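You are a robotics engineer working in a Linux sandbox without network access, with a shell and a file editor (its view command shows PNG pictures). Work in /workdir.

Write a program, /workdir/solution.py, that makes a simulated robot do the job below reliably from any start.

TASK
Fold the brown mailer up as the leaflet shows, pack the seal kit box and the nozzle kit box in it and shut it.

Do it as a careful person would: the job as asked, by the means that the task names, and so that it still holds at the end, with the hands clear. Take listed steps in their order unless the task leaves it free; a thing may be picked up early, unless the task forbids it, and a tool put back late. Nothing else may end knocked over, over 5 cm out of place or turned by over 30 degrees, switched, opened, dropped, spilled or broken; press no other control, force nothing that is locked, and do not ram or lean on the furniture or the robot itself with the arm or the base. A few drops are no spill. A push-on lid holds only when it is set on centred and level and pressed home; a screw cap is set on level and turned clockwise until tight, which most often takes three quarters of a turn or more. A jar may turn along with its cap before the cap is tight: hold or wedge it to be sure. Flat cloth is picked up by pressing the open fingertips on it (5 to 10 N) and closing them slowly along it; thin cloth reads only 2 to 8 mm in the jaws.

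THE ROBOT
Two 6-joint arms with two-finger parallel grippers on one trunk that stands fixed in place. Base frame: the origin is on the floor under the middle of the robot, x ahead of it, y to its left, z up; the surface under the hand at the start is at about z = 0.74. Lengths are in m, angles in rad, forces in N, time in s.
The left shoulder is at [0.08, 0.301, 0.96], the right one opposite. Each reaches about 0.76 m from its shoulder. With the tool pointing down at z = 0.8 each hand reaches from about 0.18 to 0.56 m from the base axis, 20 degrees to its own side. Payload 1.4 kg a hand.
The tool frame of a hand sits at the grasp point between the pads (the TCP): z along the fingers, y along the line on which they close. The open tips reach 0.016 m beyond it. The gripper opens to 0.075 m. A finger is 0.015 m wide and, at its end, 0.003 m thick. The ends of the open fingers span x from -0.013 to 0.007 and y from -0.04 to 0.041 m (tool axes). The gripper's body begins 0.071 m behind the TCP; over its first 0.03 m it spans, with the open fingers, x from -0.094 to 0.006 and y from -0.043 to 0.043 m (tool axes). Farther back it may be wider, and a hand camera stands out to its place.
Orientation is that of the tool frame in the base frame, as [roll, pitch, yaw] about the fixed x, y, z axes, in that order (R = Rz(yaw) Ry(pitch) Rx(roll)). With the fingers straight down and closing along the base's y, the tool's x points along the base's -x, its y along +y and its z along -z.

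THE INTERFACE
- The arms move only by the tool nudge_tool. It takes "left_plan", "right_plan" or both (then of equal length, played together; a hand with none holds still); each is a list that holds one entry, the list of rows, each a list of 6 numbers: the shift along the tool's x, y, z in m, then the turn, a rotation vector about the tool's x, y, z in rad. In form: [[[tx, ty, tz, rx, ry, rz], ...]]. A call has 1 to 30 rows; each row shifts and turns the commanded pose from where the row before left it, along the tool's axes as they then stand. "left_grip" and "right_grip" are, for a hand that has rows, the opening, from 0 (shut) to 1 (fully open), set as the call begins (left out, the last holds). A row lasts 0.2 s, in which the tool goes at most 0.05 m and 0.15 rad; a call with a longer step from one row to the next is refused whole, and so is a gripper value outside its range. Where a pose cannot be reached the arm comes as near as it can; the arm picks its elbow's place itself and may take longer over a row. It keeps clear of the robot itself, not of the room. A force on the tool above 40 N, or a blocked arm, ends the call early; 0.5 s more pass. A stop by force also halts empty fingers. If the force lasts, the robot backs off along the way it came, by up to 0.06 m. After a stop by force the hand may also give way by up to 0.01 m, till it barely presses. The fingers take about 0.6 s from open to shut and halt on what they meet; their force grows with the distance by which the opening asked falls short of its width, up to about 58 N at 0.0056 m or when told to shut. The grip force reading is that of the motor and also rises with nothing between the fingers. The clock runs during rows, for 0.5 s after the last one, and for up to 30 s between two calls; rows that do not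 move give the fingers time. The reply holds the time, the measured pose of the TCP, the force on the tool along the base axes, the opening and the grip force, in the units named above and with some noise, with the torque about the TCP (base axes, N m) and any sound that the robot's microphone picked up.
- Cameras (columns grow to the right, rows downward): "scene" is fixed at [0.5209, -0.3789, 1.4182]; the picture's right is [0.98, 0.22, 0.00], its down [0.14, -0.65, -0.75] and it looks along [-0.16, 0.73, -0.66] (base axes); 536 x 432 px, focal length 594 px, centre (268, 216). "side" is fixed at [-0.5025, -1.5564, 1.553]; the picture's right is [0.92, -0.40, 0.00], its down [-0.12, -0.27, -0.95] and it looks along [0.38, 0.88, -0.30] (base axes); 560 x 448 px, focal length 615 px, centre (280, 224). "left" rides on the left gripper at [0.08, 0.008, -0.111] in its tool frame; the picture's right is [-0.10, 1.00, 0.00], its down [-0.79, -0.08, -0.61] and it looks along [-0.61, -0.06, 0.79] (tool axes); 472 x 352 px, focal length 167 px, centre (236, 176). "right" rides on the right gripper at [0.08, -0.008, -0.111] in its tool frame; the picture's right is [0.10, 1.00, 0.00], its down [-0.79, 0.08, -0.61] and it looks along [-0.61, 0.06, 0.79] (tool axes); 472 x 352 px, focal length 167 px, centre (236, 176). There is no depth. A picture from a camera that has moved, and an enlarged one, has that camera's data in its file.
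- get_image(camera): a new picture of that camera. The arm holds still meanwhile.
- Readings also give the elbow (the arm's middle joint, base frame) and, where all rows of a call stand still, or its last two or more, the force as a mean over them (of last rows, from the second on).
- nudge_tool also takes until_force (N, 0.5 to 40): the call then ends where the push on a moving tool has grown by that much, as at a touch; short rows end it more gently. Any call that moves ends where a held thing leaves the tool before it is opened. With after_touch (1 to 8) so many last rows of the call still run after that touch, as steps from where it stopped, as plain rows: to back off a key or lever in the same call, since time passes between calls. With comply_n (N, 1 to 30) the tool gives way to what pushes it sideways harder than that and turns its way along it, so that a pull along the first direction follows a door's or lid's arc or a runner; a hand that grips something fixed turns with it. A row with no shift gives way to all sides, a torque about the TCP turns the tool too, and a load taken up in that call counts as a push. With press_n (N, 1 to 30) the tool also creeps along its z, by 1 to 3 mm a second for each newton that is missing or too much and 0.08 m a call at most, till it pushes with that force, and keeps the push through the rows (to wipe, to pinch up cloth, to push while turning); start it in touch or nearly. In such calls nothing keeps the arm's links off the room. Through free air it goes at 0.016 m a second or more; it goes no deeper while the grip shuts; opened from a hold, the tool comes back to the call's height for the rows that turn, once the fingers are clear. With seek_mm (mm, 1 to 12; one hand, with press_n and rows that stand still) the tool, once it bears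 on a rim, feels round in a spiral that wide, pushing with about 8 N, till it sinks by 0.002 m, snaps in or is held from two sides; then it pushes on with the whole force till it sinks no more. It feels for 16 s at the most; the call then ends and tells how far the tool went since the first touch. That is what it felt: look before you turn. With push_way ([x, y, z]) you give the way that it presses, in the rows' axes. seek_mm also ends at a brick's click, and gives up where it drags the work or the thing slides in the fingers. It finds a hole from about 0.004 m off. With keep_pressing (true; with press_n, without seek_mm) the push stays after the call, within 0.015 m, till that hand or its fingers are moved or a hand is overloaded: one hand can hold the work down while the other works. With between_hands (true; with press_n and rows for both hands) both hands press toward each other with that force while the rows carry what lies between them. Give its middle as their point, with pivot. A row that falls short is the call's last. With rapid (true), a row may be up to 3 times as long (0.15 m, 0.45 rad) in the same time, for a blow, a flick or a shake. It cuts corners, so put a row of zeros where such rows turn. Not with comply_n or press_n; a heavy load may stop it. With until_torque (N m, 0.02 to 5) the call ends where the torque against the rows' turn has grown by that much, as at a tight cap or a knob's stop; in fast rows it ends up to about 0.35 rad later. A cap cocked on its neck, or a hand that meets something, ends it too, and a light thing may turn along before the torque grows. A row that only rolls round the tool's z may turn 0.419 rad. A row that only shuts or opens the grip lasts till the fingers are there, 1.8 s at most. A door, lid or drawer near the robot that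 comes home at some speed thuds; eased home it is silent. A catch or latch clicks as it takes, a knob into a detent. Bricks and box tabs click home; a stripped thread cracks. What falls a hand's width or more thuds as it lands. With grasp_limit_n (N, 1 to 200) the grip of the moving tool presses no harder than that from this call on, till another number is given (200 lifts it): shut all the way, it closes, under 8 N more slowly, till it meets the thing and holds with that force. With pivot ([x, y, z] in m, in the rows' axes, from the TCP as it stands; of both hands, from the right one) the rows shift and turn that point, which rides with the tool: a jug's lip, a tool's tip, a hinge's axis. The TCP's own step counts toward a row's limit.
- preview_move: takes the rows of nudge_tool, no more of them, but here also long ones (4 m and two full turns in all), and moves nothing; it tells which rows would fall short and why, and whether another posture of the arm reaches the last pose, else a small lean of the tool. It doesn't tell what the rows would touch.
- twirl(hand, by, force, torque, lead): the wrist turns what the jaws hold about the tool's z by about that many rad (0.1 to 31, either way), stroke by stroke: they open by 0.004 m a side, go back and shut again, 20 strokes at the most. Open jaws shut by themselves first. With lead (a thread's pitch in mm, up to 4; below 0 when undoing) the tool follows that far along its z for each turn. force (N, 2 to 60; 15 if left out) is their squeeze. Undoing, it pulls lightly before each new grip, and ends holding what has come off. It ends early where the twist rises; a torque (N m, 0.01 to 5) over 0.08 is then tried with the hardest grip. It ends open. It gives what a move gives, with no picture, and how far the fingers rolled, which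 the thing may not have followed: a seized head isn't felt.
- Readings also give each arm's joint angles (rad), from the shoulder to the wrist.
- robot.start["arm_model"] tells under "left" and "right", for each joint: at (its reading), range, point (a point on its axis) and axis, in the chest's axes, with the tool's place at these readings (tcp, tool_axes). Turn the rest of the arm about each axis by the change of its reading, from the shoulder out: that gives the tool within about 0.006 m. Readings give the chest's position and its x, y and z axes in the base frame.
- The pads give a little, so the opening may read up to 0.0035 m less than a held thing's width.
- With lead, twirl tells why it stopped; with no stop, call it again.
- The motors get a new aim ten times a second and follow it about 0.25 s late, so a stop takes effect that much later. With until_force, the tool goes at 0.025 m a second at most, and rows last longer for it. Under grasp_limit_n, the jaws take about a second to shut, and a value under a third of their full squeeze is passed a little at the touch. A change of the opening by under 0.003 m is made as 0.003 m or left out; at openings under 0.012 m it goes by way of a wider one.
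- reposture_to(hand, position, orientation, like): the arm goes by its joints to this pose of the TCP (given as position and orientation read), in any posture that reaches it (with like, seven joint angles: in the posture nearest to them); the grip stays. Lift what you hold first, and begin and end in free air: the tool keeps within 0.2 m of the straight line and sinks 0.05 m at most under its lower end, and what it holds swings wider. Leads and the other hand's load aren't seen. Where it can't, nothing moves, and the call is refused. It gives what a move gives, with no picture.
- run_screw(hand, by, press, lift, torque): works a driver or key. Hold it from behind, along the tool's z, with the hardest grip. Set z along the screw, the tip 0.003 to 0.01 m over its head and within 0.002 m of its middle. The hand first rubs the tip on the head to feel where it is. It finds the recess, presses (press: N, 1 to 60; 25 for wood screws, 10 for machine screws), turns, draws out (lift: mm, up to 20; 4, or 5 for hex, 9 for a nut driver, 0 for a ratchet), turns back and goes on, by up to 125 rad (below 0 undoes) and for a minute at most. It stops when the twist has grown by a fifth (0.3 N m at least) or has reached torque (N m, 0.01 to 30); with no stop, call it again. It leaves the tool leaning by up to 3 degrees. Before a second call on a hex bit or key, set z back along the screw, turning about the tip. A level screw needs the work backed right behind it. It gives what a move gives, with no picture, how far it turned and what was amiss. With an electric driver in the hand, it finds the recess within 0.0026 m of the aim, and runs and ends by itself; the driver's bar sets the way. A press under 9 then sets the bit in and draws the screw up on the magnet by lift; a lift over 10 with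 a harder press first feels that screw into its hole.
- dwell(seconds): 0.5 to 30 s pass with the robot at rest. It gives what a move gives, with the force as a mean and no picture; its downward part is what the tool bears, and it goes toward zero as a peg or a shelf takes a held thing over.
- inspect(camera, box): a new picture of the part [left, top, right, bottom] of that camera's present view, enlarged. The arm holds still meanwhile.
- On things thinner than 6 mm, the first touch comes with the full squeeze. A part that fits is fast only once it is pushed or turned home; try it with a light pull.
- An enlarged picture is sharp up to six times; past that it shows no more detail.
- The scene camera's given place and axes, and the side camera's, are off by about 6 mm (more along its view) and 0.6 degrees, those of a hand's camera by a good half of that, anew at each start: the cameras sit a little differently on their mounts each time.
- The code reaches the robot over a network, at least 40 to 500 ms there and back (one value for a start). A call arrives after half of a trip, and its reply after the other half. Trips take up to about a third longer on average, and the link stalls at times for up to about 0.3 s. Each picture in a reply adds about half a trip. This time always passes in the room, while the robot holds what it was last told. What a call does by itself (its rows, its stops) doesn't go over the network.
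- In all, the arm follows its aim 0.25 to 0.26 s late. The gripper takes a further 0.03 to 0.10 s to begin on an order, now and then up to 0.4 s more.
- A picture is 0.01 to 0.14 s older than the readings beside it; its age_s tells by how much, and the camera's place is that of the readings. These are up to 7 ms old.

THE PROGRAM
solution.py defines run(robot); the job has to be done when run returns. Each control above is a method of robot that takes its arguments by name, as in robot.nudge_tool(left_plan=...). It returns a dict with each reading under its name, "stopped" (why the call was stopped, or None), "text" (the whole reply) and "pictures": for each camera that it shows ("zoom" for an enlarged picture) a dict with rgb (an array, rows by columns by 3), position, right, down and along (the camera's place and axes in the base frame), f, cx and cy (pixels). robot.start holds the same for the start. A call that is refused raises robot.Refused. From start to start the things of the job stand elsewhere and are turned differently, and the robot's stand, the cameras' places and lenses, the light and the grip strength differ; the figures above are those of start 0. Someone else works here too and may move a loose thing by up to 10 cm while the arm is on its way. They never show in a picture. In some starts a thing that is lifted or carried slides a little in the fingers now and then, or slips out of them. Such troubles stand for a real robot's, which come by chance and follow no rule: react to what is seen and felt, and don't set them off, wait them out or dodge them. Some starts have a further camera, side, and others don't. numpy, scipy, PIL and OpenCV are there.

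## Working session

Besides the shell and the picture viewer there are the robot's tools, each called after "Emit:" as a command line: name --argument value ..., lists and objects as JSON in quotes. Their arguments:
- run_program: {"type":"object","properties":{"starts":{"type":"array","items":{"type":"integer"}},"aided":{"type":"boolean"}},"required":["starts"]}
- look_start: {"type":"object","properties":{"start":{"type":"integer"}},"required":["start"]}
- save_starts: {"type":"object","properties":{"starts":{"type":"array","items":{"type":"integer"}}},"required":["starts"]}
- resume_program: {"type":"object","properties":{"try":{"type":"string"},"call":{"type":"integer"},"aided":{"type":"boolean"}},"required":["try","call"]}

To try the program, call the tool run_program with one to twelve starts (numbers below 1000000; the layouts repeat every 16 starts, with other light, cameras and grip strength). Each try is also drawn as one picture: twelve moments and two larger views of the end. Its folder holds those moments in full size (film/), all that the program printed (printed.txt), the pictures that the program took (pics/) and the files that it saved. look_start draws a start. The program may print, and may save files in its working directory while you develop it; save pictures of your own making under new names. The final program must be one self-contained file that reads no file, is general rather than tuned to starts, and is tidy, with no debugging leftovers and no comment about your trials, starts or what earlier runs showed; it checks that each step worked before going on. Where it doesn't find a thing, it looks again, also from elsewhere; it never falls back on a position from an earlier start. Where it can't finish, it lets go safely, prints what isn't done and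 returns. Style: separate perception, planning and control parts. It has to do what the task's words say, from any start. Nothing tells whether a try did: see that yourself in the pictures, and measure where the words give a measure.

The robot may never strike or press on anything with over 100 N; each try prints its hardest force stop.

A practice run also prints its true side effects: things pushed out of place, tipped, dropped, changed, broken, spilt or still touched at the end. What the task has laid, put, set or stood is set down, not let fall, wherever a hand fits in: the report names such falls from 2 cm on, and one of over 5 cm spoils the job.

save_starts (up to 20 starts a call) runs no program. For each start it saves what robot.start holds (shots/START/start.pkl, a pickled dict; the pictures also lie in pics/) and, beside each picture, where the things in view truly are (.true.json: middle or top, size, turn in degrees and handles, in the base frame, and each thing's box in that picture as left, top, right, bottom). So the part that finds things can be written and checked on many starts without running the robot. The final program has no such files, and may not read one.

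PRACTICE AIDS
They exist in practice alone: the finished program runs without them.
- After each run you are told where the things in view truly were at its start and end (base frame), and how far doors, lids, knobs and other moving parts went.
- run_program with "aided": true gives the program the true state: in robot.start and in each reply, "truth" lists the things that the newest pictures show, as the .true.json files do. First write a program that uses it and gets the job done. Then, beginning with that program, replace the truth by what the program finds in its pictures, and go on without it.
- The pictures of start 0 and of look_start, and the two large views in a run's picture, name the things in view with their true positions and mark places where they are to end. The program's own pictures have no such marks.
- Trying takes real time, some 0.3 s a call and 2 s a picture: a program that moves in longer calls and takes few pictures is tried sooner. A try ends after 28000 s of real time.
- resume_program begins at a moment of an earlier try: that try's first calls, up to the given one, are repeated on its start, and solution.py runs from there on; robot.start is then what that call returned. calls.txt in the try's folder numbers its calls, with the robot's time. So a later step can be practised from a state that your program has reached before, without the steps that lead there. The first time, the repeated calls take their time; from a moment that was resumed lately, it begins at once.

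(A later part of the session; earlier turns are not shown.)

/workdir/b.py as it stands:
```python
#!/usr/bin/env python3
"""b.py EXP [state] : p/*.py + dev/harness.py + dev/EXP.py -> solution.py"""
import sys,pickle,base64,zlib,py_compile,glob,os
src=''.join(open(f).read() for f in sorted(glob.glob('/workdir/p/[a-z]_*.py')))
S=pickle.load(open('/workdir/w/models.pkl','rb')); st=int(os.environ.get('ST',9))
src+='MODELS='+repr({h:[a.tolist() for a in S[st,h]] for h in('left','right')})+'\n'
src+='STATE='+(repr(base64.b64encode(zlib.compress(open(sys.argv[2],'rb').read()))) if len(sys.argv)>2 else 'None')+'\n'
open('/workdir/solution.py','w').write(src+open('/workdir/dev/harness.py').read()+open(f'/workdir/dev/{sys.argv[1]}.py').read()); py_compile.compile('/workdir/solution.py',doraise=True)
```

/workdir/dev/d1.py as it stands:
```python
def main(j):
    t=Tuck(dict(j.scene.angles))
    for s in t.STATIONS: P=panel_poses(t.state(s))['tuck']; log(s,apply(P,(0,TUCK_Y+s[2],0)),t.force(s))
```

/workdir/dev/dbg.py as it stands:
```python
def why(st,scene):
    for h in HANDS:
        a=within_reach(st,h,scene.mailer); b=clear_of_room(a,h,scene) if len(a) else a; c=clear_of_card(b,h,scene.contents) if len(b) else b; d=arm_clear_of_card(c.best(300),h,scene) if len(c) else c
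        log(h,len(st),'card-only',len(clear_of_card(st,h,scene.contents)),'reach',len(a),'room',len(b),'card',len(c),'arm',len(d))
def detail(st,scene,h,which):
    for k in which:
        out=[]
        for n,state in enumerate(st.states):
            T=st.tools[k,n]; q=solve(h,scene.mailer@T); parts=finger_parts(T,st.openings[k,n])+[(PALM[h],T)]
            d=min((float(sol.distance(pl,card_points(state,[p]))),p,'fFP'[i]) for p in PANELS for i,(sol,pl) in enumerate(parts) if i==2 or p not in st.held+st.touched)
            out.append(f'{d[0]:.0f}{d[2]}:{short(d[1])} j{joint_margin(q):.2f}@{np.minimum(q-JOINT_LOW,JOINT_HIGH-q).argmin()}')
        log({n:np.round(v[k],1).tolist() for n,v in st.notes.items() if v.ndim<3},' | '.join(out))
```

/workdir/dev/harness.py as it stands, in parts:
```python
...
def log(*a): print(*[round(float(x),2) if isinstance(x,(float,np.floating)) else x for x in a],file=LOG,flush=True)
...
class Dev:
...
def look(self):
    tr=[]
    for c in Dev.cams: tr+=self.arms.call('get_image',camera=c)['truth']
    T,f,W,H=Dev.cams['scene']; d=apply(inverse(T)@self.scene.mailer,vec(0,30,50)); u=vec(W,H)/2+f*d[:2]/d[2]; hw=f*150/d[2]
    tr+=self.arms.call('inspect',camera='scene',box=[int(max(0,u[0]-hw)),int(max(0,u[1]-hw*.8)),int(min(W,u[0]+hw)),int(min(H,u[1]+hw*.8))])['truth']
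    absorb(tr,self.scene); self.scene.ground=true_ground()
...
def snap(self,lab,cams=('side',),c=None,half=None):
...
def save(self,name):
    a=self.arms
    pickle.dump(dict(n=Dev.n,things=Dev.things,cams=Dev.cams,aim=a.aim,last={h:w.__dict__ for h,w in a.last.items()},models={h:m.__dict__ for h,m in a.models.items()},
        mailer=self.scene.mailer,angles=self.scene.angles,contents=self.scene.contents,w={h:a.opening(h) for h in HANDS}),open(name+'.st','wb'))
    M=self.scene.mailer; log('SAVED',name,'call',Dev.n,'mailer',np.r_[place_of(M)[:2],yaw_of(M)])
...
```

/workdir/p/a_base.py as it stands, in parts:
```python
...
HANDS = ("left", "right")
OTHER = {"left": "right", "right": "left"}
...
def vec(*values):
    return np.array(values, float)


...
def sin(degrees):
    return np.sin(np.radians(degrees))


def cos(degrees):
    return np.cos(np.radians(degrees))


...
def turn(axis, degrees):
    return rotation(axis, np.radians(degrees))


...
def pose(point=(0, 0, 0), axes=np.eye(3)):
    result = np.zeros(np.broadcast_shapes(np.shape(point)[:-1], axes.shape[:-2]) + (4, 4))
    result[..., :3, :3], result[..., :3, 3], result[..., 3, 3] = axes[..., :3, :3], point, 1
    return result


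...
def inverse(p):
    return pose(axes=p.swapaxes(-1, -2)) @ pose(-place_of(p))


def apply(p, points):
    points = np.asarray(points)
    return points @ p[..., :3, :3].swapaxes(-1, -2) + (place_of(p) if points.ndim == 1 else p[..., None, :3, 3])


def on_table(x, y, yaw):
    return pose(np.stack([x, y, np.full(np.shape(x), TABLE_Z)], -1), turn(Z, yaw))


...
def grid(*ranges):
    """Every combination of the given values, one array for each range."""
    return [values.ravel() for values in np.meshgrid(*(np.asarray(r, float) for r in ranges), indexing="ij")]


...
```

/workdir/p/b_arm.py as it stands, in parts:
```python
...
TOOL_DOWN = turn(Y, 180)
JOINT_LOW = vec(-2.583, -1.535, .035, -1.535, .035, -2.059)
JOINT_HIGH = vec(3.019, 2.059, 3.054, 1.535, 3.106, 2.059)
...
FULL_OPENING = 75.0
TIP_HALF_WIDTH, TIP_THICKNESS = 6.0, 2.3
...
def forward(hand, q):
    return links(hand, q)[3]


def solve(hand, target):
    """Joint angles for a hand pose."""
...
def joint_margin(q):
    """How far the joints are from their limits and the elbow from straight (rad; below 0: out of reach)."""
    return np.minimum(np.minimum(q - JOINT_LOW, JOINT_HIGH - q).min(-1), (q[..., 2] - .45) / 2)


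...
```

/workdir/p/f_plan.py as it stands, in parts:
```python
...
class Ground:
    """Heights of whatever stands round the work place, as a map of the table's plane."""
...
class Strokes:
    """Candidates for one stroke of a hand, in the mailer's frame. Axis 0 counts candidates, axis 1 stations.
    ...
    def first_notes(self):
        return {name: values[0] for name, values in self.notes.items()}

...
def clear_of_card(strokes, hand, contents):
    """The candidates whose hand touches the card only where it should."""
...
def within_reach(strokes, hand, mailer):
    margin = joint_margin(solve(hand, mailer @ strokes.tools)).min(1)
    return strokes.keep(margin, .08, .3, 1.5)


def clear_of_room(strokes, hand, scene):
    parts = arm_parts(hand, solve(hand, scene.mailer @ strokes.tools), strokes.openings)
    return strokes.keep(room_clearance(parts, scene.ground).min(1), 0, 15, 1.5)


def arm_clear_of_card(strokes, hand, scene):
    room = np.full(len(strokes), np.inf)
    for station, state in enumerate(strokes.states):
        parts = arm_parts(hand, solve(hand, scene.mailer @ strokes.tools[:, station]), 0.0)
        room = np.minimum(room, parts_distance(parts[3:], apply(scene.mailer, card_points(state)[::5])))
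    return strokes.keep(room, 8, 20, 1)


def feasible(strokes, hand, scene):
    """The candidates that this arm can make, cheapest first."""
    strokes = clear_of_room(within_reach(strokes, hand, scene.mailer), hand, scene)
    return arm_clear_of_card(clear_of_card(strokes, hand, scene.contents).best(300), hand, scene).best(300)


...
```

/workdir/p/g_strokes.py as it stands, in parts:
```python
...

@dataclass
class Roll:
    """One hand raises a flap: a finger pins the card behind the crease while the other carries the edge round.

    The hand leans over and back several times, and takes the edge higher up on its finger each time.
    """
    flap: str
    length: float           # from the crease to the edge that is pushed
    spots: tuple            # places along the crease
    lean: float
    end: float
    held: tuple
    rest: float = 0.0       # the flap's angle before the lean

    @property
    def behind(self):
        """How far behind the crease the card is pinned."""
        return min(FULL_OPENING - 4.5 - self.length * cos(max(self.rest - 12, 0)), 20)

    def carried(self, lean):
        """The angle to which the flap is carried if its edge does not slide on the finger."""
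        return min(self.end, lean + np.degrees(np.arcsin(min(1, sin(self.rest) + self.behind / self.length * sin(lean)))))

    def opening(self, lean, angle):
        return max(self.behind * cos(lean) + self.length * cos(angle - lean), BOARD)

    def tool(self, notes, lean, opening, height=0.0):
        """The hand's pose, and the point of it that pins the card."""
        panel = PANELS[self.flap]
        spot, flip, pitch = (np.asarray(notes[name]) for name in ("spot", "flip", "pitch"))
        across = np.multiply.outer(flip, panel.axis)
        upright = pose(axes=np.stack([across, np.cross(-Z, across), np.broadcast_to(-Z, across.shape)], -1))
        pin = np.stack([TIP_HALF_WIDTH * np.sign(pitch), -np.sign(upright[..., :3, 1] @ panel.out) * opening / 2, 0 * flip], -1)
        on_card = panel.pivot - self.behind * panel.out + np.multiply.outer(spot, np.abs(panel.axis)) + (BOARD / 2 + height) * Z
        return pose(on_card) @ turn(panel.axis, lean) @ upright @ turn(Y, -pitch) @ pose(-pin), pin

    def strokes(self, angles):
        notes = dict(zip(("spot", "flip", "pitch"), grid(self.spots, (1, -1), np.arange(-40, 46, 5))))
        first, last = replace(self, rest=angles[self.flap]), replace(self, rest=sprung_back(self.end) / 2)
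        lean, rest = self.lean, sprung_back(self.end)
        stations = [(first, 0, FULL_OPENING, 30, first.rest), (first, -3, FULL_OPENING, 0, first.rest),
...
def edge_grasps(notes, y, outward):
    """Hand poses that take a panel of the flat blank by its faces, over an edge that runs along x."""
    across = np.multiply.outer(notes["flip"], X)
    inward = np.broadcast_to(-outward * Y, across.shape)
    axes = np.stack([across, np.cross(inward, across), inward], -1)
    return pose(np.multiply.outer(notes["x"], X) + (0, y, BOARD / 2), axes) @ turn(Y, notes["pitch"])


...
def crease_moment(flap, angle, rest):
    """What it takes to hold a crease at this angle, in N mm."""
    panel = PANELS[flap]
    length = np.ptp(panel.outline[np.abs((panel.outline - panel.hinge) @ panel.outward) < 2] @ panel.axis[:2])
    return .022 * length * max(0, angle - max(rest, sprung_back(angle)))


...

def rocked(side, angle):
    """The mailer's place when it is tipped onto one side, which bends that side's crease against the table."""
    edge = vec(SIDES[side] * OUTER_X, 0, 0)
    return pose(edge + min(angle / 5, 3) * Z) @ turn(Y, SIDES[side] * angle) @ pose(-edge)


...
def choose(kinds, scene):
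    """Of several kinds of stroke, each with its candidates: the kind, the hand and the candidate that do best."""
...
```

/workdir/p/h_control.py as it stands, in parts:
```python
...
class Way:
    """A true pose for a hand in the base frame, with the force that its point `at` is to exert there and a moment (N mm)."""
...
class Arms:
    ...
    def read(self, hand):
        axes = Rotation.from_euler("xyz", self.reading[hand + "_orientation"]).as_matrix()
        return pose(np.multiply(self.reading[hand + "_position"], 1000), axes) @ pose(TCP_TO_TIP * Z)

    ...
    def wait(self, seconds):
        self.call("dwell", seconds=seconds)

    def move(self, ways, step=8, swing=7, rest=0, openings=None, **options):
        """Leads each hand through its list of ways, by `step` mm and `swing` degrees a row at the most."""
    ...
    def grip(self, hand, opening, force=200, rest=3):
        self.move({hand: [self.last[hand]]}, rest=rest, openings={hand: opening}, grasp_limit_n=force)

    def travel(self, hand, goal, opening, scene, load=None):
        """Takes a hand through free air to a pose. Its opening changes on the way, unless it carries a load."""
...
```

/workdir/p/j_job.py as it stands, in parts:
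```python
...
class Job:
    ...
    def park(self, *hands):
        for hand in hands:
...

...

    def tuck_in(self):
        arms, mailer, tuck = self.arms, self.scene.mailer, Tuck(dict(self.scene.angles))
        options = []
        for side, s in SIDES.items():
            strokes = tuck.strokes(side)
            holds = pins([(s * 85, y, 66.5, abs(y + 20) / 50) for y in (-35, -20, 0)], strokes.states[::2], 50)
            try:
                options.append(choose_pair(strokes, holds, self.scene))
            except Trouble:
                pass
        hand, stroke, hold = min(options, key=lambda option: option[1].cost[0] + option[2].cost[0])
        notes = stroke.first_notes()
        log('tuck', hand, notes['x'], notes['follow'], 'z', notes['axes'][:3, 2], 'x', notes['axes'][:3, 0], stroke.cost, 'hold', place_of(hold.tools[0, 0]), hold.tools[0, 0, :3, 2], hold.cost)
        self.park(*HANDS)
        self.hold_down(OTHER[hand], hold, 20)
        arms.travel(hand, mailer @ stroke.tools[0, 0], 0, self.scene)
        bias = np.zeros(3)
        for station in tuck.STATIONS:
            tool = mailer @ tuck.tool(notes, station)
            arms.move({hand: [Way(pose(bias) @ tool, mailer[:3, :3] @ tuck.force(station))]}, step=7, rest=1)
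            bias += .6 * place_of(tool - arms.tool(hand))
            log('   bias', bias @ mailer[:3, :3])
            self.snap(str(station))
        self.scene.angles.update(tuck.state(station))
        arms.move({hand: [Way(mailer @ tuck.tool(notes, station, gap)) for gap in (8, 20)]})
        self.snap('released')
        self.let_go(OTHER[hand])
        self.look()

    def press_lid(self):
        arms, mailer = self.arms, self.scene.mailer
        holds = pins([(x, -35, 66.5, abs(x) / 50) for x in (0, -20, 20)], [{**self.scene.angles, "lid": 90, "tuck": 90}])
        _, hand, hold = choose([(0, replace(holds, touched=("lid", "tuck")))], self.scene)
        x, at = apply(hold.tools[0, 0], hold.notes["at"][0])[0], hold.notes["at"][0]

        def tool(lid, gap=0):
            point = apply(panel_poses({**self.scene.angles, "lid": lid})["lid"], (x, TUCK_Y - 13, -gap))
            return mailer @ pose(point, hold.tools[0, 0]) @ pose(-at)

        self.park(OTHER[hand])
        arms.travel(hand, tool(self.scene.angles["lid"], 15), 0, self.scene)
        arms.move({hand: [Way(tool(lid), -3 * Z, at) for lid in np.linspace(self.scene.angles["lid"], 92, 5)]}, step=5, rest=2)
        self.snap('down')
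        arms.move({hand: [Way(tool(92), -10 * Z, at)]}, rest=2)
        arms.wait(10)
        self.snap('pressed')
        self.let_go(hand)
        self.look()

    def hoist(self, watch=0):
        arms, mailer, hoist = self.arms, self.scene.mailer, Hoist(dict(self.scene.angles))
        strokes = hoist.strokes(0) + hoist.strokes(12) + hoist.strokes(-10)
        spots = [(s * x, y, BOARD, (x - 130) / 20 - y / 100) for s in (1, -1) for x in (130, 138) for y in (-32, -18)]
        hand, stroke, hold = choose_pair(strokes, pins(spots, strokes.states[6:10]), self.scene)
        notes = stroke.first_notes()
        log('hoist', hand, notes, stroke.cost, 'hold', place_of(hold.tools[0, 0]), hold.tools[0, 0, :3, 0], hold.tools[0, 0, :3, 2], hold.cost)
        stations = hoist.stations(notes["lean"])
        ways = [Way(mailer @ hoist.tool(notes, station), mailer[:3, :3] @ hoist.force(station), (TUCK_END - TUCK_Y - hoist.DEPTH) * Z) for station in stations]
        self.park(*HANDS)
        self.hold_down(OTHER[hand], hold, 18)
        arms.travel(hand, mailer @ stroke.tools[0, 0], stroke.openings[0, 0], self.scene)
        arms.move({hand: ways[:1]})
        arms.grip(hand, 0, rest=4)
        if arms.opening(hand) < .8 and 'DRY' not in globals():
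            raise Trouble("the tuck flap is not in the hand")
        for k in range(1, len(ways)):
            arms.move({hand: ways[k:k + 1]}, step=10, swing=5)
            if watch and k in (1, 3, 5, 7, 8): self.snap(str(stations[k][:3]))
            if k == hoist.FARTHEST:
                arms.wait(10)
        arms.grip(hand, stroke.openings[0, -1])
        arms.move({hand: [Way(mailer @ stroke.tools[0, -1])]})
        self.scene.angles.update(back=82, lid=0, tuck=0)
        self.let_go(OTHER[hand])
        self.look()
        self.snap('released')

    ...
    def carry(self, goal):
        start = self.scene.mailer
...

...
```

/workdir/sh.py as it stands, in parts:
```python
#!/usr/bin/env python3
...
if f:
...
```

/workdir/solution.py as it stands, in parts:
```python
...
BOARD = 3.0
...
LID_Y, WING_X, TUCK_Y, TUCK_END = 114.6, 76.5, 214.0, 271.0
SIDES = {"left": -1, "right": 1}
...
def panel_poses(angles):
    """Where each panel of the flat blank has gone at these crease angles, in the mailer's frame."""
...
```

```bash
cd /workdir
python3 - <<'E'
s=open('p/g_strokes.py').read()
a=s.index('@dataclass\nclass Tuck:'); b=s.index('def rocked(side, angle):')
s=s[:a]+'''@dataclass
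class Curl:
    """One hand takes the tuck flap on the upright lid by its faces and bends it forward."""
    angles: dict
    DEPTH = 26
    FARTHEST = 4

    def stations(self):
        """Angles of the lid and the tuck flap."""
        start = self.angles["tuck"]
        return [(self.angles["lid"], start)] + [(lid, max(start, tuck)) for lid, tuck in ((1, 25), (0, 50), (-2, 75), (-4, 98), (0, 56))]

    def state(self, station):
        return {**self.angles, "lid": station[0], "tuck": station[1]}

    def tool(self, notes, station):
        return panel_poses(self.state(station))["tuck"] @ edge_grasps(notes, TUCK_END - self.DEPTH, 1)

    def strokes(self):
        notes = dict(zip(("x", "flip", "pitch"), grid((-30, 0, 30), (1, -1), range(-45, 46, 15))))
        stations = self.stations()
        stations = stations[:1] + stations + stations[-1:]
        tools = np.stack([self.tool(notes, station) for station in stations], 1)
        tools[:, [0, -1]] = tools[:, [0, -1]] @ pose(-(self.DEPTH + 14) * Z)
        return Strokes(tools, [40, 40] + [BOARD] * (len(stations) - 3) + [30], [self.state(station) for station in stations],
                       (notes["pitch"] / 35) ** 2 + (notes["x"] / 40) ** 2, held=("tuck",), notes=notes)


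@dataclass
class Tuck:
    """One fingertip presses the curled tuck flap under and the other closes in on the lid behind it.

    The hand then leads the lid down by this wedge till the flap is inside the front wall.
    """
    angles: dict
    REACH = 33              # from the flap's crease to the fingertip
    PINCHED = 4             # the station from which both fingers bear

    def stations(self):
        """Angles of the lid and the tuck flap, and the gap behind the lid."""
        return [(self.angles["lid"], self.angles["tuck"], 14), (4, max(75, self.angles["tuck"]), 14), (4, 95, 12), (4, 110, 8),
                (5, 119, 0), (20, 119, 0), (35, 119, 0), (48, 119, 0), (58, 119, 0), (66, 117, 0)]

    def state(self, station):
        wings = {side + " wing": max(self.angles[side + " wing"], 90 if station[0] > 20 else 0) for side in SIDES}
        return {**self.angles, **wings, "lid": station[0], "tuck": station[1]}

    def tool(self, notes, station, lift=0.0):
        """The hand's pose, its opening, and the point of it that bears on the flap."""
        lid, tuck, gap = station
        poses, flip = panel_poses(self.state(station)), np.asarray(notes["flip"])
        lean = turn(X, max(lid + tuck / 2 - 90, -25))
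        spot = apply(poses["tuck"], (0, TUCK_Y + self.REACH, 0))
        opening = min(apply(inverse(poses["lid"]), spot)[2] / -(poses["lid"][:3, 2] @ lean[:3, 1]) + gap, FULL_OPENING)
        at = np.stack([TIP_HALF_WIDTH * np.sign(notes["pitch"]), -flip * opening / 2, 0 * flip], -1)
        axes = lean @ pose(lift * Z) @ turn(Z, 90 - 90 * flip) @ TOOL_DOWN @ turn(Y, -notes["pitch"])
        return pose(spot + np.multiply.outer(notes["x"], X)) @ axes @ pose(-at), opening, at

    def force(self, station):
        lid, tuck, gap = station
        if not gap:
            return vec(0, 0, -4)
        across = crease_moment("tuck", tuck, self.angles["tuck"]) / self.REACH
        along = -across * (self.REACH + (TUCK_Y - LID_Y) * cos(tuck)) / ((TUCK_Y - LID_Y) * max(sin(tuck), .5))
        return panel_poses(self.state(station))["tuck"][:3, :3] @ (0, max(along, -.7 * across), across)

    def strokes(self):
        notes = dict(zip(("x", "flip", "pitch"), grid((-20, 0, 20), (1, -1), range(-40, 41, 10))))
        stations = self.stations()
        stations = [(stations[0], 14)] + [(station, 0) for station in stations] + [(stations[-1], 35)]
        tools, openings, _ = zip(*(self.tool(notes, *station) for station in stations))
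        return Strokes(np.stack(tools, 1), openings, [self.state(station) for station, _ in stations],
                       (notes["pitch"] / 30) ** 2 + (notes["x"] / 30) ** 2, held=("tuck", "lid"), notes=notes)


'''+s[b:]
open('p/g_strokes.py','w').write(s)
s=open('p/j_job.py').read()
a=s.index('    def tuck_in(self):'); b=s.index('    def press_lid(self):')
s=s[:a]+'''    def curl_tuck(self):
        arms, mailer, curl = self.arms, self.scene.mailer, Curl(dict(self.scene.angles))
        _, hand, stroke = choose([(curl, curl.strokes())], self.scene)
        notes = stroke.first_notes()
        log('curl', hand, notes, stroke.cost)
        ways = [Way(mailer @ curl.tool(notes, station), -6 * Z, (TUCK_END - TUCK_Y - curl.DEPTH) * Z) for station in curl.stations()]
        self.park(OTHER[hand])
        arms.travel(hand, mailer @ stroke.tools[0, 0], stroke.openings[0, 0], self.scene)
        arms.move({hand: [Way(ways[0].tool)]})
        arms.grip(hand, 0, 40, rest=5)
        for k, way in enumerate(ways):
            arms.move({hand: [way]}, step=10, swing=5)
            if k == curl.FARTHEST:
                arms.wait(10)
            if k in (2, 4): self.snap(f'curl {k}')
        arms.move({hand: [Way(ways[-1].tool)]})
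        arms.grip(hand, stroke.openings[0, -1])
        arms.move({hand: [Way(mailer @ stroke.tools[0, -1])]})
        self.scene.angles.update(stroke.states[-1])
        self.look()
        self.snap('curled')

    def tuck_in(self):
        arms, mailer, tuck = self.arms, self.scene.mailer, Tuck(dict(self.scene.angles))
        _, hand, stroke = choose([(tuck, tuck.strokes())], self.scene)
        notes = stroke.first_notes()
        log('tuck', hand, notes, stroke.cost, stroke.openings[0])
        self.park(OTHER[hand])
        arms.travel(hand, mailer @ stroke.tools[0, 0], stroke.openings[0, 0], self.scene)
        for station in tuck.stations():
            tool, opening, at = tuck.tool(notes, station)
            arms.move({hand: [Way(mailer @ tool, mailer[:3, :3] @ tuck.force(station), at)]}, step=7, rest=1, openings={hand: opening}, grasp_limit_n=200)
            self.snap(str(np.round(station)))
        self.scene.angles.update(tuck.state(station))
        arms.move({hand: [Way(mailer @ tool)]}, rest=2, openings={hand: opening + 14})
        arms.move({hand: [Way(mailer @ stroke.tools[0, -1])]})
        self.snap('released')
        self.look()

'''+s[b:]
open('p/j_job.py','w').write(s)
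E
cat dev/dbg.py > dev/d1.py && cat >> dev/d1.py <<'E'
def main(j):
    sc=j.scene; sc.ground=Ground(np.zeros(Ground.SHAPE),None)
    c=Curl(dict(sc.angles)).strokes(); t=Tuck({**sc.angles,'tuck':55}).strokes(); why(c,sc); why(t,sc); log(t.openings[0])
    for yaw in range(-180,180,20):
        sc.mailer=on_table(400,-15,yaw)
        log(yaw,[(h[0],len(f),f.cost[:1]) for s in(c,t) for h in HANDS for f in[feasible(s,h,sc)]])
E
./b.py d1 runs/060_start9/wings.st && ./dry.py
```

```text
left 42 card-only 32 reach 0 room 0 card 0 arm 0
right 42 card-only 32 reach 0 room 0 card 0 arm 0
left 54 card-only 52 reach 0 room 0 card 0 arm 0
right 54 card-only 52 reach 0 room 0 card 0 arm 0
-180 [('l', 0, array([], dtype=float64)), ('r', 0, array([], dtype=float64)), ('l', 0, array([], dtype=float64)), ('r', 3, array([2.]))]
-160 [('l', 0, array([], dtype=float64)), ('r', 0, array([], dtype=float64)), ('l', 0, array([], dtype=float64)), ('r', 8, array([0.9]))]
-140 [('l', 0, array([], dtype=float64)), ('r', 0, array([], dtype=float64)), ('l', 0, array([], dtype=float64)), ('r', 11, array([0.4]))]
-120 [('l', 0, array([], dtype=float64)), ('r', 0, array([], dtype=float64)), ('l', 0, array([], dtype=float64)), ('r', 7, array([1.]))]
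-100 [('l', 0, array([], dtype=float64)), ('r', 0, array([], dtype=float64)), ('l', 0, array([], dtype=float64)), ('r', 3, array([2.]))]
-80 [('l', 0, array([], dtype=float64)), ('r', 0, array([], dtype=float64)), ('l', 2, array([2.3])), ('r', 0, array([], dtype=float64))]
-60 [('l', 0, array([], dtype=float64)), ('r', 0, array([], dtype=float64)), ('l', 6, array([1.])), ('r', 0, array([], dtype=float64))]
-40 [('l', 1, array([3.])), ('r', 0, array([], dtype=float64)), ('l', 10, array([0.4])), ('r', 0, array([], dtype=float64))]
-20 [('l', 0, array([], dtype=float64)), ('r', 0, array([], dtype=float64)), ('l', 6, array([1.1])), ('r', 0, array([], dtype=float64))]
0 [('l', 0, array([], dtype=float64)), ('r', 0, array([], dtype=float64)), ('l', 0, array([], dtype=float64)), ('r', 3, array([2.]))]
20 [('l', 0, array([], dtype=float64)), ('r', 0, array([], dtype=float64)), ('l', 0, array([], dtype=float64)), ('r', 7, array([1.]))]
40 [('l', 0, array([], dtype=float64)), ('r', 0, array([], dtype=float64)), ('l', 0, array([], dtype=float64)), ('r', 11, array([0.4]))]
60 [('l', 0, array([], dtype=float64)), ('r', 0, array([], dtype=float64)), ('l', 0, array([], dtype=float64)), ('r', 8, array([0.9]))]
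80 [('l', 0, array([], dtype=float64)), ('r', 0, array([], dtype=float64)), ('l', 0, array([], dtype=float64)), ('r', 3, array([2.]))]
100 [('l', 0, array([], dtype=float64)), ('r', 0, array([], dtype=float64)), ('l', 2, array([2.2])), ('r', 0, array([], dtype=float64))]
120 [('l', 0, array([], dtype=float64)), ('r', 0, array([], dtype=float64)), ('l', 7, array([1.])), ('r', 0, array([], dtype=float64))]
140 [('l', 1, array([2.])), ('r', 0, array([], dtype=float64)), ('l', 9, array([0.5])), ('r', 0, array([], dtype=float64))]
160 [('l', 0, array([], dtype=float64)), ('r', 0, array([], dtype=float64)), ('l', 5, array([1.3])), ('r', 0, array([], dtype=float64))]
took 2.55
```

```bash
cd /workdir && cat dev/dbg.py > dev/d1.py && cat >> dev/d1.py <<'E'
def main(j):
    sc=j.scene; sc.ground=Ground(np.zeros(Ground.SHAPE),None)
    c=Curl(dict(sc.angles)).strokes(); t=Tuck({**sc.angles,'tuck':55}).strokes()
    c,t=[clear_of_card(s,'right',sc.contents) for s in(c,t)]
    def cost(s):
        a=within_reach(s,'right',sc.mailer)
        if len(a): a=clear_of_room(a,'right',sc)
        if len(a): a=arm_clear_of_card(a,'right',sc)
        return f'{min(9,a.cost.min()*2):.0f}' if len(a) else '.'
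    log('yaw -180..165 step 15; radial dir in brackets')
    for x,y in((400,-15),(360,-60),(330,-100),(300,-130),(380,-200),(300,-220),(450,-150),(330,0)):
        out=['','']
        for yaw in range(-180,180,15):
            sc.mailer=on_table(x,y,yaw)
            for k,s in enumerate((c,t)): out[k]+=cost(s)
        log((x,y),round(np.hypot(x-60,y+300)),round(np.degrees(np.arctan2(y+300,x-60))),*out)
E
./b.py d1 runs/060_start9/wings.st && ./dry.py
```

```text
yaw -180..165 step 15; radial dir in brackets
(400, -15) 444 40 ........................ 421124......421124......
(360, -60) 384 39 ........................ 2101126....53110126....6
(330, -100) 336 37 ........................ 1000123.....2100124....4
(300, -130) 294 35 ........................ 1000124.....2100013...42
(380, -200) 335 17 ........................ 001124....32100123...631
(300, -220) 253 18 ........................ 00012.....410000123..210
(450, -150) 418 21 ........................ 101246....83211146.....3
(330, 0) 404 48 ........................ 6310124.....6211124.....
took 2.46
```

```bash
cd /workdir && cat dev/dbg.py > dev/d1.py && cat >> dev/d1.py <<'E'
def main(j):
    sc=j.scene; sc.ground=Ground(np.zeros(Ground.SHAPE),None)
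    cu=Curl(dict(sc.angles)); notes=dict(zip(("x", "flip", "pitch"), grid((0,), (1, -1), range(-45, 46, 15))))
    th=np.arange(0,131,10); tools=np.stack([cu.tool(notes,(0,t)) for t in th],1)
    for x,y in((400,-15),(330,-100),(450,-150)):
      for rel in(-180,-150,-120,-90,-60):
        yaw=np.degrees(np.arctan2(y+300,x-60))+rel
        q=solve('right',on_table(x,y,yaw)@tools); m=joint_margin(q); w=np.minimum(q-JOINT_LOW,JOINT_HIGH-q).argmin(-1)
        best=np.argsort(-(m>.08).sum(1))[:3]
        log((x,y),rel,*[f"{notes['flip'][k]:+.0f},{notes['pitch'][k]:+.0f} "+''.join('#' if a>.08 else str(b) for a,b in zip(m[k],w[k])) for k in best])
E
./b.py d1 runs/060_start9/wings.st && ./dry.py
```

```text
(400, -15) -180 +1,-45 ##########3333 +1,-30 ##########3333 +1,-15 ########333335
(400, -15) -150 +1,-15 ##########3333 +1,-45 #########33333 +1,-30 #########33333
(400, -15) -120 +1,-45 #########33333 +1,-30 #########33333 -1,+30 #########33333
(400, -15) -90 +1,-30 3########33333 +1,-15 3########33333 +1,+0 3########33333
(400, -15) -60 -1,-45 #########33333 +1,+45 #########33333 +1,+30 #########33333
(330, -100) -180 +1,-45 #########33333 +1,-30 #########43333 +1,-15 ########333333
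(330, -100) -150 +1,-30 #########33333 +1,-15 #########33333 +1,+0 #########43333
(330, -100) -120 +1,+0 #########33333 +1,-15 #########33333 +1,-30 ########333333
(330, -100) -90 +1,+30 #########33333 +1,+15 #########33333 -1,+30 #########33333
(330, -100) -60 -1,+0 #########33333 -1,-15 #########33333 +1,+45 ########333333
(450, -150) -180 +1,-30 ##########3333 +1,-45 #########33333 +1,-15 ########333333
(450, -150) -150 +1,-15 ##########3333 +1,-45 #########33333 +1,-30 #########33333
(450, -150) -120 +1,-30 #########33333 +1,-15 #########33333 -1,+30 #########33333
(450, -150) -90 +1,-30 3########33333 +1,-15 3########33333 +1,+0 3########33333
(450, -150) -60 +1,+30 #########33333 +1,+45 #########33333 +1,+15 #########33333
took 0.01
```

```bash
cd /workdir && sed -i 's/((1, 25), (0, 50), (-2, 75), (-4, 98), (0, 56))/((1, 25), (0, 50), (-4, 70), (-8, 88), (0, 50))/' p/g_strokes.py && sed -i 's/Way(mailer @ curl.tool(notes, station), -6 \* Z,/Way(mailer @ curl.tool(notes, station), -8 * Z,/' p/j_job.py && cat > dev/e17.py <<'E'
def main(j):
    Dev.c,Dev.half=(0,0,100),190
    j.carry(on_table(350,-70,-140)); j.save('moved')
    j.curl_tuck(); j.save('curled')
    j.tuck_in(); j.save('tucked')
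    j.press_lid(); j.park(*HANDS); j.snap('end',('scene','side'))
E
./b.py e17 runs/060_start9/wings.st && ./dry.py
```

```text
lead left {'x': -50.0, 'flip': -1.0, 'pitch': 0.0} [0.2]
SAVED moved call 503 mailer [ 350.  -70. -140.]
curl right {'x': 0.0, 'flip': 1.0, 'pitch': -15.0} [0.5]
SAVED curled call 525 mailer [ 350.  -70. -140.]
tuck right {'x': 0.0, 'flip': -1.0, 'pitch': 10.0} [0.1] [42.3 42.3 51.4 51.2 45.5 35.6 35.8 35.8 35.8 35.8 36.7 36.7]
SAVED tucked call 555 mailer [ 350.  -70. -140.]
took 4.47
```

Emit:
resume_program --try "runs/060_start9" --call 489 --aided true

```text
start 9: the program ran to its end; ended at 1091 s after 85 calls; force stops 0; side effects: spares mailer flap is still touched; spares mailer right dust is still touched; picture: runs/061_start9/film.png
truly, at the start (base frame, m): brown mailer middle [0.389, -0.088, 0.741], turned -99.0 degrees; seal kit box middle [0.572, 0.161, 0.75], turned -174.0 degrees; brown mailer inside top [0.393, -0.089, 0.743], turned -99.0 degrees; nozzle kit box middle [0.255, -0.316, 0.75], turned -52.0 degrees; brown mailer right wall top middle [0.365, -0.241, 0.741], turned to -0.0 degrees (shut 90.0, open 0.0); brown mailer right inner wall middle [0.36, -0.275, 0.741], turned to -0.0 degrees (shut 90.0, open 0.0); brown mailer right front ear middle [0.292, -0.182, 0.741], turned to -0.0 degrees (shut 90.0, open 0.0); brown mailer right outer wall middle [0.371, -0.207, 0.741], turned to -0.0 degrees (shut 90.0, open 0.0); brown mailer right back ear middle [0.453, -0.207, 0.741], turned to 0.0 degrees (shut 90.0, open 0.0); brown mailer front wall middle [0.308, -0.075, 0.741], turned to 0.0 degrees (shut 90.0, open 0.0); inlet valve middle [0.182, -0.37, 0.753], turned -135.0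 degrees; inlet valve middle [0.224, -0.412, 0.753], turned -110.0 degrees; brown mailer back wall middle [0.471, -0.101, 0.741], turned to -0.0 degrees (shut 90.0, open 0.0); inlet valve middle [0.267, -0.455, 0.753], turned -85.0 degrees; brown mailer right lid wing middle [0.536, -0.213, 0.741], turned to 0.0 degrees (shut 90.0, open 0.0); brown mailer left front ear middle [0.325, 0.031, 0.741], turned to -0.0 degrees (shut 90.0, open 0.0)
truly, at the end (base frame, m): brown mailer middle [0.222, 0.093, 0.711], turned -92.0 degrees; seal kit box middle [0.574, 0.17, 0.75], turned 176.0 degrees; brown mailer inside top [0.225, 0.094, 0.713], turned -92.0 degrees; nozzle kit box middle [0.255, -0.316, 0.75], turned -52.0 degrees; brown mailer tuck flap middle [0.175, 0.169, 0.875], turned to 24.7 degrees (shut 90.0, open 0.0); inlet valve middle [0.224, -0.412, 0.753], turned -110.0 degrees; inlet valve middle [0.267, -0.455, 0.753], turned -85.0 degrees; inlet valve middle [0.182, -0.37, 0.753], turned -135.0 degrees; brown mailer left lid wing middle [0.204, 0.211, 0.777], turned to 84.3 degrees (shut 90.0, open 0.0); brown mailer lid middle [0.222, 0.143, 0.821], turned to 7.0 degrees (shut 90.0, open 0.0); brown mailer left wall top middle [0.202, 0.195, 0.728], turned to 94.0 degrees (shut 90.0, open 0.0); brown mailer right lid wing middle [0.199, 0.069, 0.842], turned to 89.2 degrees (shut 90.0, open 0.0); leaflet middle [0.34, -0.662, 0.873], turned -135.0 degrees; brown mailer back wall middle [0.258, 0.112, 0.755], turned to 90.4 degrees (shut 90.0, open 0.0); brown mailer left outer wall middle [0.213, 0.186, 0.7], turned to 89.6 degrees (shut 90.0, open 0.0); brown mailer left inner wall middle [0.213, 0.18, 0.704], turned to 85.4 degrees (shut 90.0, open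 0.0)
truly, parts that move: brown mailer right wall top turns from 90 (shut) to 0 (open) degrees: -0 at the start, -0 to 89 on the way, 88.5 at the end; brown mailer right inner wall turns from 90 (shut) to 0 (open) degrees: -0 at the start, -0 to 90.8 on the way, 90.8 at the end; brown mailer right front ear turns from 90 (shut) to 0 (open) degrees: -0 at the start, -0 to -0 on the way, -0 at the end; brown mailer right outer wall turns from 90 (shut) to 0 (open) degrees: -0 at the start, -0 to 89.6 on the way, 89.6 at the end; brown mailer right back ear turns from 90 (shut) to 0 (open) degrees: 0 at the start, 0 to 0 on the way, 0 at the end; brown mailer front wall turns from 90 (shut) to 0 (open) degrees: 0 at the start, 0 to 91.2 on the way, 90.5 at the end; brown mailer back wall turns from 90 (shut) to 0 (open) degrees: -0 at the start, -0 to 91.2 on the way, 90.4 at the end; brown mailer right lid wing turns from 90 (shut) to 0 (open) degrees: 0 at the start, -0.1 to 154.7 on the way, 89.2 at the end
```

```bash
cd /workdir && ./sh.py 5 >/dev/null; cat > lg2.sh <<'E'
#!/bin/bash
d=$(ls -d /workdir/runs/* | tail -1); echo $d; grep -v "options" $d/log.txt | awk '/^\[/{printf "%s",$0; next}{print}' | sed -E 's/ (front|back|lfe|lbe|rfe|rbe|lo|lt|li|ro|rt|ri)=[0-9]+//g; s/ +/ /g' | cut -c1-${1:-230}
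E
chmod +x lg2.sh; ./lg2.sh
```

```text
/workdir/runs/061_start9
lead left {'x': -50.0, 'flip': -1.0, 'pitch': 0.0} [0.2]
[499] led L [-50.6 -48. 73.8] err[-0.6 -3.4 -6.5] F[ 0. 1.1 -0.9] w25.6 dM=[-3. 0.1 -0.2] tilt=3 lw=85 lid=2 rw=92 tuck=-3
SAVED moved call 503 mailer [ 352.3 -69.3 -139.5]
curl right {'x': 0.0, 'flip': 1.0, 'pitch': -15.0} [0.5]
[512] curl 2 R [ 0.2 28.7 181.1] err[ 0.2 -1. -3.1] F[1.1 0.7 9.8] w2.2 dM=[ 0.1 -1.2 0.3] tilt=6 tuck=48 lid=7 rw=92 lw=85
[516] curl 4 R [ 1.7 38. 165. ] err[ 1.7 1.4 -3.6] F[-0. 1.8 8.3] w2.2 dM=[-0.1 0.3 0.4] tilt=13 tuck=83 lid=9 rw=92 lw=85
[524] curled R [ 10.3 -8.4 206. ] err[ 0.3 3.7 -3.3] F[-1. 0.6 -2.9] w30.3 dM=[0. 0. 0.] tilt=0 tuck=28 lid=5 rw=92 lw=85
SAVED curled call 525 mailer [ 360.2 -78.8 -139.2]
tuck right {'x': 0.0, 'flip': -1.0, 'pitch': 10.0} [0.3] [32.1 32.1 51.7 51.4 45.7 35.9 36. 36. 36. 36. 37. 37. ]
[529] [ 5. 28. 14.] R [ -5. 44.4 182.4] err[ 0.9 3.6 -3.8] F[-1.6 1.9 0.1] w33.3 dM=[0. 0. 0.] tilt=0 tuck=28 lid=5 lw=85 rw=92
[531] [ 4 75 14] R [ -7.3 48.4 157.1] err[-1.4 11.7 -4.5] F[-1.9 1.1 3.3] w51.3 dM=[ 0.1 -0.2 -0. ] tilt=0 tuck=36 lid=11 lw=85 rw=92
[533] [ 4 95 12] R [ -7.8 47.4 148.6] err[-1.8 11.6 -1.6] F[-1.2 1.7 5.7] w51.4 dM=[-0.4 -1.5 0.2] tilt=0 tuck=28 lid=14 lw=85 rw=92
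[535] [ 4 110 8] R [ -7.6 43.3 148. ] err[-1.6 8.1 4.9] F[-1. 1. 9.] w45.7 dM=[-0.4 -1.5 0.1] tilt=0 tuck=28 lid=16 lw=85 rw=92
[537] [ 5 119 0] R [ -5.8 37. 132.9] err[ 0.2 5.5 -7. ] F[-0.4 0.6 1.2] w35.7 dM=[ 0.7 -21.5 0.1] tilt=0 lid=6 tuck=28 lw=85 rw=92
[539] [ 20 119 0] R [ -4.1 18.6 120.2] err[ 1.8 5.8 -11.7] F[-1.8 1.6 0.8] w35.7 dM=[ 1.2 -43.5 -0.1] tilt=0 lid=6 tuck=27 lw=85 rw=92
[541] [ 35 119 0] R [ -1.5 -0.4 110. ] err[ 4.4 2.8 -9.6] F[-2.3 0.9 1. ] w35.7 dM=[ 2.5 -76.2 -1.9] tilt=0 lid=8 tuck=27 lw=84 rw=92
[543] [ 48 119 0] R [ -4.2 -12.4 107.3] err[1.8 1.8 1.4] F[-2.5 -0.3 4.6] w35.5 dM=[ 1.7 -85.9 -2.3] tilt=0 lid=19 tuck=27 lw=84 rw=92
[545] [ 58 119 0] R [ -2.5 -21.1 85.3] err[ 3.4 -0.7 -8.5] F[-0.4 0.6 2.3] w35.7 dM=[ 1.6 -95.4 -2.1] tilt=24 lid=10 lw=84 rw=92 tuck=26
[547] [ 66 117 0] R [ -4.3 -19.5 86.7] err[1.6 4.8 3.2] F[2.7 2.3 5.3] w35.2 dM=[ 1.8 -96.8 -2.1] tilt=26 lid=18 lw=84 rw=92 tuck=26
[550] released R [ -5.4 -38.8 112.3] err[ 0.5 5.3 -0. ] F[ 0.7 0.6 -1.3] w51.3 dM=[ 0.9 -105.2 -2.1] tilt=35 lid=10 lw=84 rw=92 tuck=26
SAVED tucked call 554 mailer [ 290.6 1.8 -142.5]
[562] down L [ 1. -38.7 57.3] err[ 1. -2.5 -4. ] F[-1. 0.3 0.5] w0.0 dM=[ -1.5 -122.9 53.4] tilt=33 rw=90 lid=7 tuck=25 lw=84
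[565] pressed L [ 0.9 -42.4 42.4] err[ 0.9 -6.2 -18.9] F[-0.3 0.3 -0.3] w0.0 dM=[ -1.5 -122.9 53.5] tilt=33 rw=90 lid=7 tuck=25 lw=84
[572] end dM=[-10.5 -10.2 -7.6] tilt=33 tuck=25 lw=84 lid=7 rw=89
took 127.46
```

View /workdir/w/a.png

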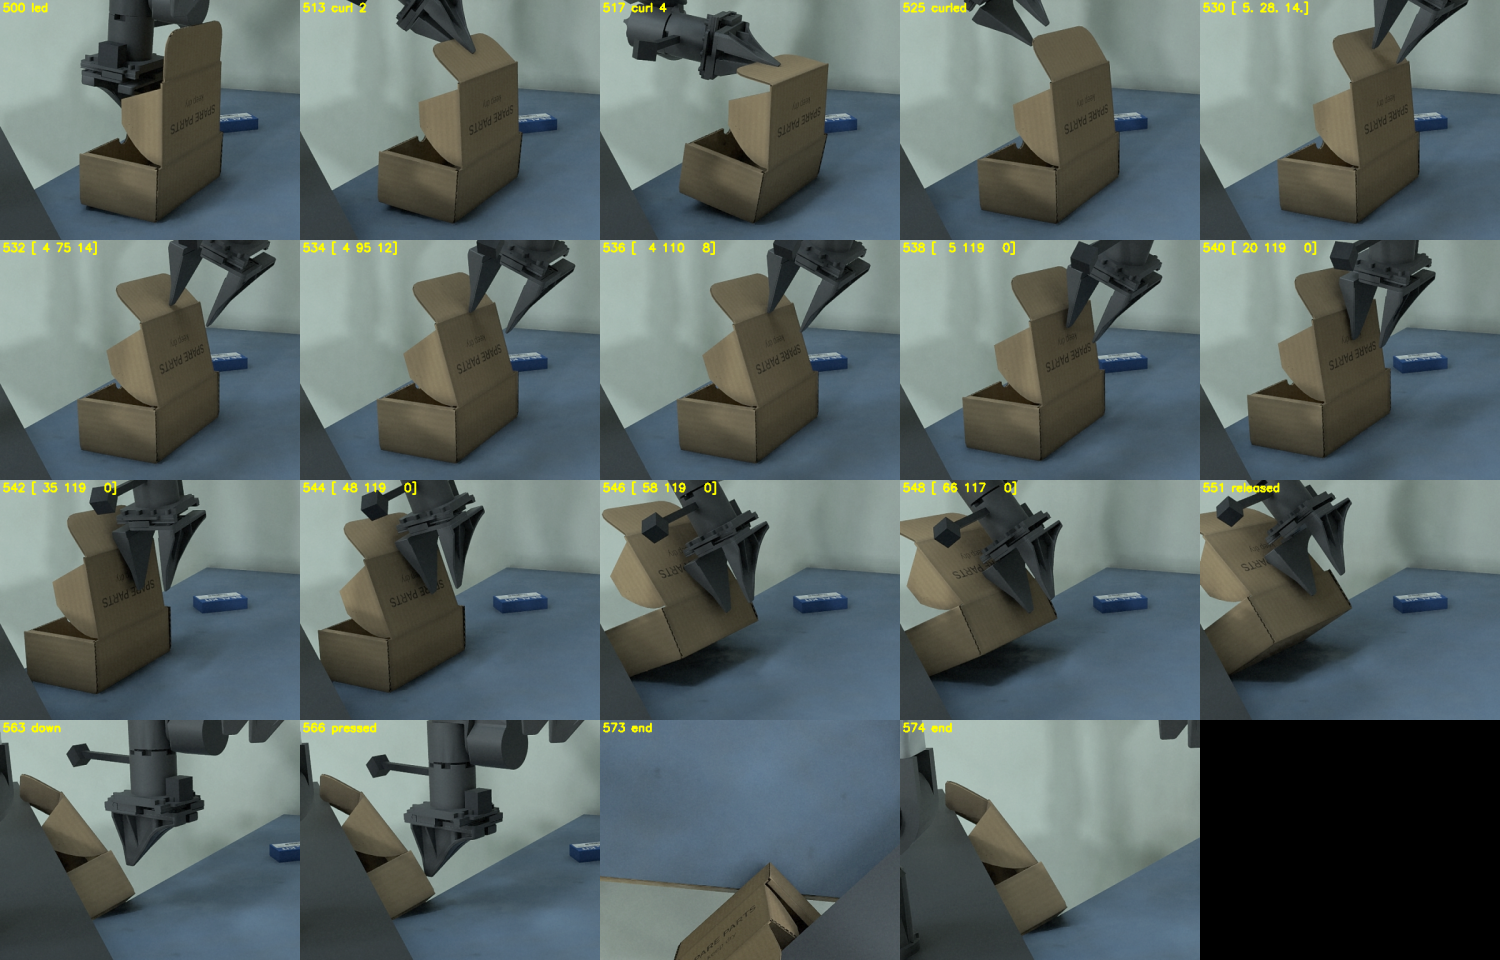

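```bash
cd /workdir
python3 - <<'E'
s=open('p/g_strokes.py').read()
a=s.index('@dataclass\nclass Curl:'); b=s.index('def rocked(side, angle):')
s=s[:a]+'''@dataclass
class Tuck:
    """One hand shuts the lid. The back of one finger buckles the tuck flap forward and its tip presses it under.

    The other finger closes in on the lid, and the wedge between them is led down till the flap is inside the front wall.
    The first finger then lets go, and the second presses the lid home.
    """
    angles: dict
    REACH = 39              # from the flap's crease to the fingertip
    FLAT = 50               # the hand's lean while the finger lies on the flap's edge

    def stations(self):
        """Angles of the lid and the tuck flap, the hand's lean, the gap behind the lid, and the downward force."""
        lid, tuck, flat = self.angles["lid"], self.angles["tuck"], self.FLAT
        curl = [(lid, tuck, flat, 75, 0), (5, 18, flat, 75, .8), (5, 36, flat, 75, 1.2), (5, 55, flat, 75, 1.5), (5, 75, flat - 10, 75, 1.8),
                (5, 92, 18, 40, 2.2), (6, 106, -2, 16, 2.6), (7, 116, -16, 6, 3)]
        lower = [(lid, 119, max(lid - 30, -16), 0, 3.5) for lid in (10, 22, 35, 47, 56, 63)]
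        return [station for station in curl if station[1] >= tuck] + lower + [(64, 102, 16, 0, 2), (66, 101, 6, 0, 2), (78, 96, 0, 0, 3), (92, 88, 0, 0, 5)]

    def state(self, station):
        wings = {side + " wing": max(self.angles[side + " wing"], 90 if station[0] > 20 else 0) for side in SIDES}
        return {**self.angles, **wings, "lid": station[0], "tuck": station[1]}

    def tool(self, notes, station, lift=0.0):
        """The hand's pose, its opening, and the point of it that bears on the card."""
        lid, tuck, lean, gap, _ = station
        poses, flip = panel_poses(self.state(station)), np.asarray(notes["flip"])
        if lid > 63:
            spot, opening, finger = apply(poses["lid"], (0, TUCK_Y - self.REACH, 0)), np.interp(lid, (64, 66), (56, FULL_OPENING)), 1
        else:
            slope, beyond = max(lean + 9.5 - lid - tuck, 0), TUCK_END - TUCK_Y - self.REACH
            spot = apply(poses["tuck"], (0, TUCK_END - beyond * cos(slope), -beyond * sin(slope))) + TIP_THICKNESS * sin(max(lean, 0)) * Z
            opening, finger = min(apply(inverse(poses["lid"]), spot)[2] / max(cos(lid - lean), .1) + gap, 56), -1
        at = np.stack([TIP_HALF_WIDTH * np.sign(notes["pitch"]), finger * flip * opening / 2, 0 * flip], -1)
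        axes = turn(X, lean) @ turn(Z, 90 - 90 * flip) @ TOOL_DOWN @ turn(Y, -notes["pitch"])
        return pose(spot + np.multiply.outer(notes["x"], X) + lift * Z) @ axes @ pose(-at), opening, at

    def strokes(self):
        notes = dict(zip(("x", "flip", "pitch"), grid((-20, 0, 20), (1, -1), range(-30, 31, 10))))
        stations = self.stations()
        stations = [(stations[0], 14)] + [(station, 0) for station in stations] + [(stations[-1], 20)]
        tools, openings, _ = zip(*(self.tool(notes, *station) for station in stations))
        return Strokes(np.stack(tools, 1), openings, [self.state(station) for station, _ in stations],
                       (notes["pitch"] / 20) ** 2 + (notes["x"] / 30) ** 2, held=("tuck", "lid", "front"), notes=notes)


'''+s[b:]
open('p/g_strokes.py','w').write(s)
s=open('p/j_job.py').read()
a=s.index('    def curl_tuck(self):'); b=s.index('    def hoist(self')
s=s[:a]+'''    def tuck_in(self):
        arms, mailer, tuck = self.arms, self.scene.mailer, Tuck(dict(self.scene.angles))
        _, hand, stroke = choose([(tuck, tuck.strokes())], self.scene)
        notes = stroke.first_notes()
        log('tuck', hand, notes, stroke.cost, stroke.openings[0])
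        self.park(OTHER[hand])
        arms.travel(hand, mailer @ stroke.tools[0, 0], stroke.openings[0, 0], self.scene)
        bias = np.zeros(3)
        for station in tuck.stations():
            tool, opening, at = tuck.tool(notes, station)
            arms.move({hand: [Way(pose(bias) @ mailer @ tool, -station[4] * Z, at)]}, step=7, swing=5, rest=1, openings={hand: opening}, grasp_limit_n=200)
            bias = np.clip(bias + .6 * (apply(mailer @ tool, at) - apply(arms.tool(hand), at)), -8, 8)
            self.snap(str(np.round(station[:2])))
            log('   bias', bias @ mailer[:3, :3])
        self.scene.angles.update(tuck.state(station))
        arms.move({hand: [Way(mailer @ tool, -12 * Z, at)]})
        arms.wait(10)
        self.snap('pressed')
        arms.move({hand: [Way(mailer @ tool), Way(mailer @ stroke.tools[0, -1])]})
        self.snap('released')
        self.look()

'''+s[b:]
open('p/j_job.py','w').write(s)
E
cat dev/dbg.py > dev/e17.py; cat >> dev/e17.py <<'E'
def main(j):
    Dev.c,Dev.half=(0,0,100),170
    why(Tuck(dict(j.scene.angles)).strokes(),j.scene)
    j.tuck_in(); j.park(*HANDS); j.snap('end',('scene','side'))
E
./b.py e17 runs/061_start9/moved.st && ./dry.py | grep -v bias
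```

```text
left 42 card-only 42 reach 0 room 0 card 0 arm 0
right 42 card-only 42 reach 9 room 9 card 9 arm 9
tuck right {'x': 0.0, 'flip': -1.0, 'pitch': 10.0} [0.2] [47.6 47.6 56.  56.  56.  56.  56.  55.8 46.4 40.4 42.  41.8 41.4 41.  40.7 56.  75.  75.  75.  75. ]
took 1.77
```

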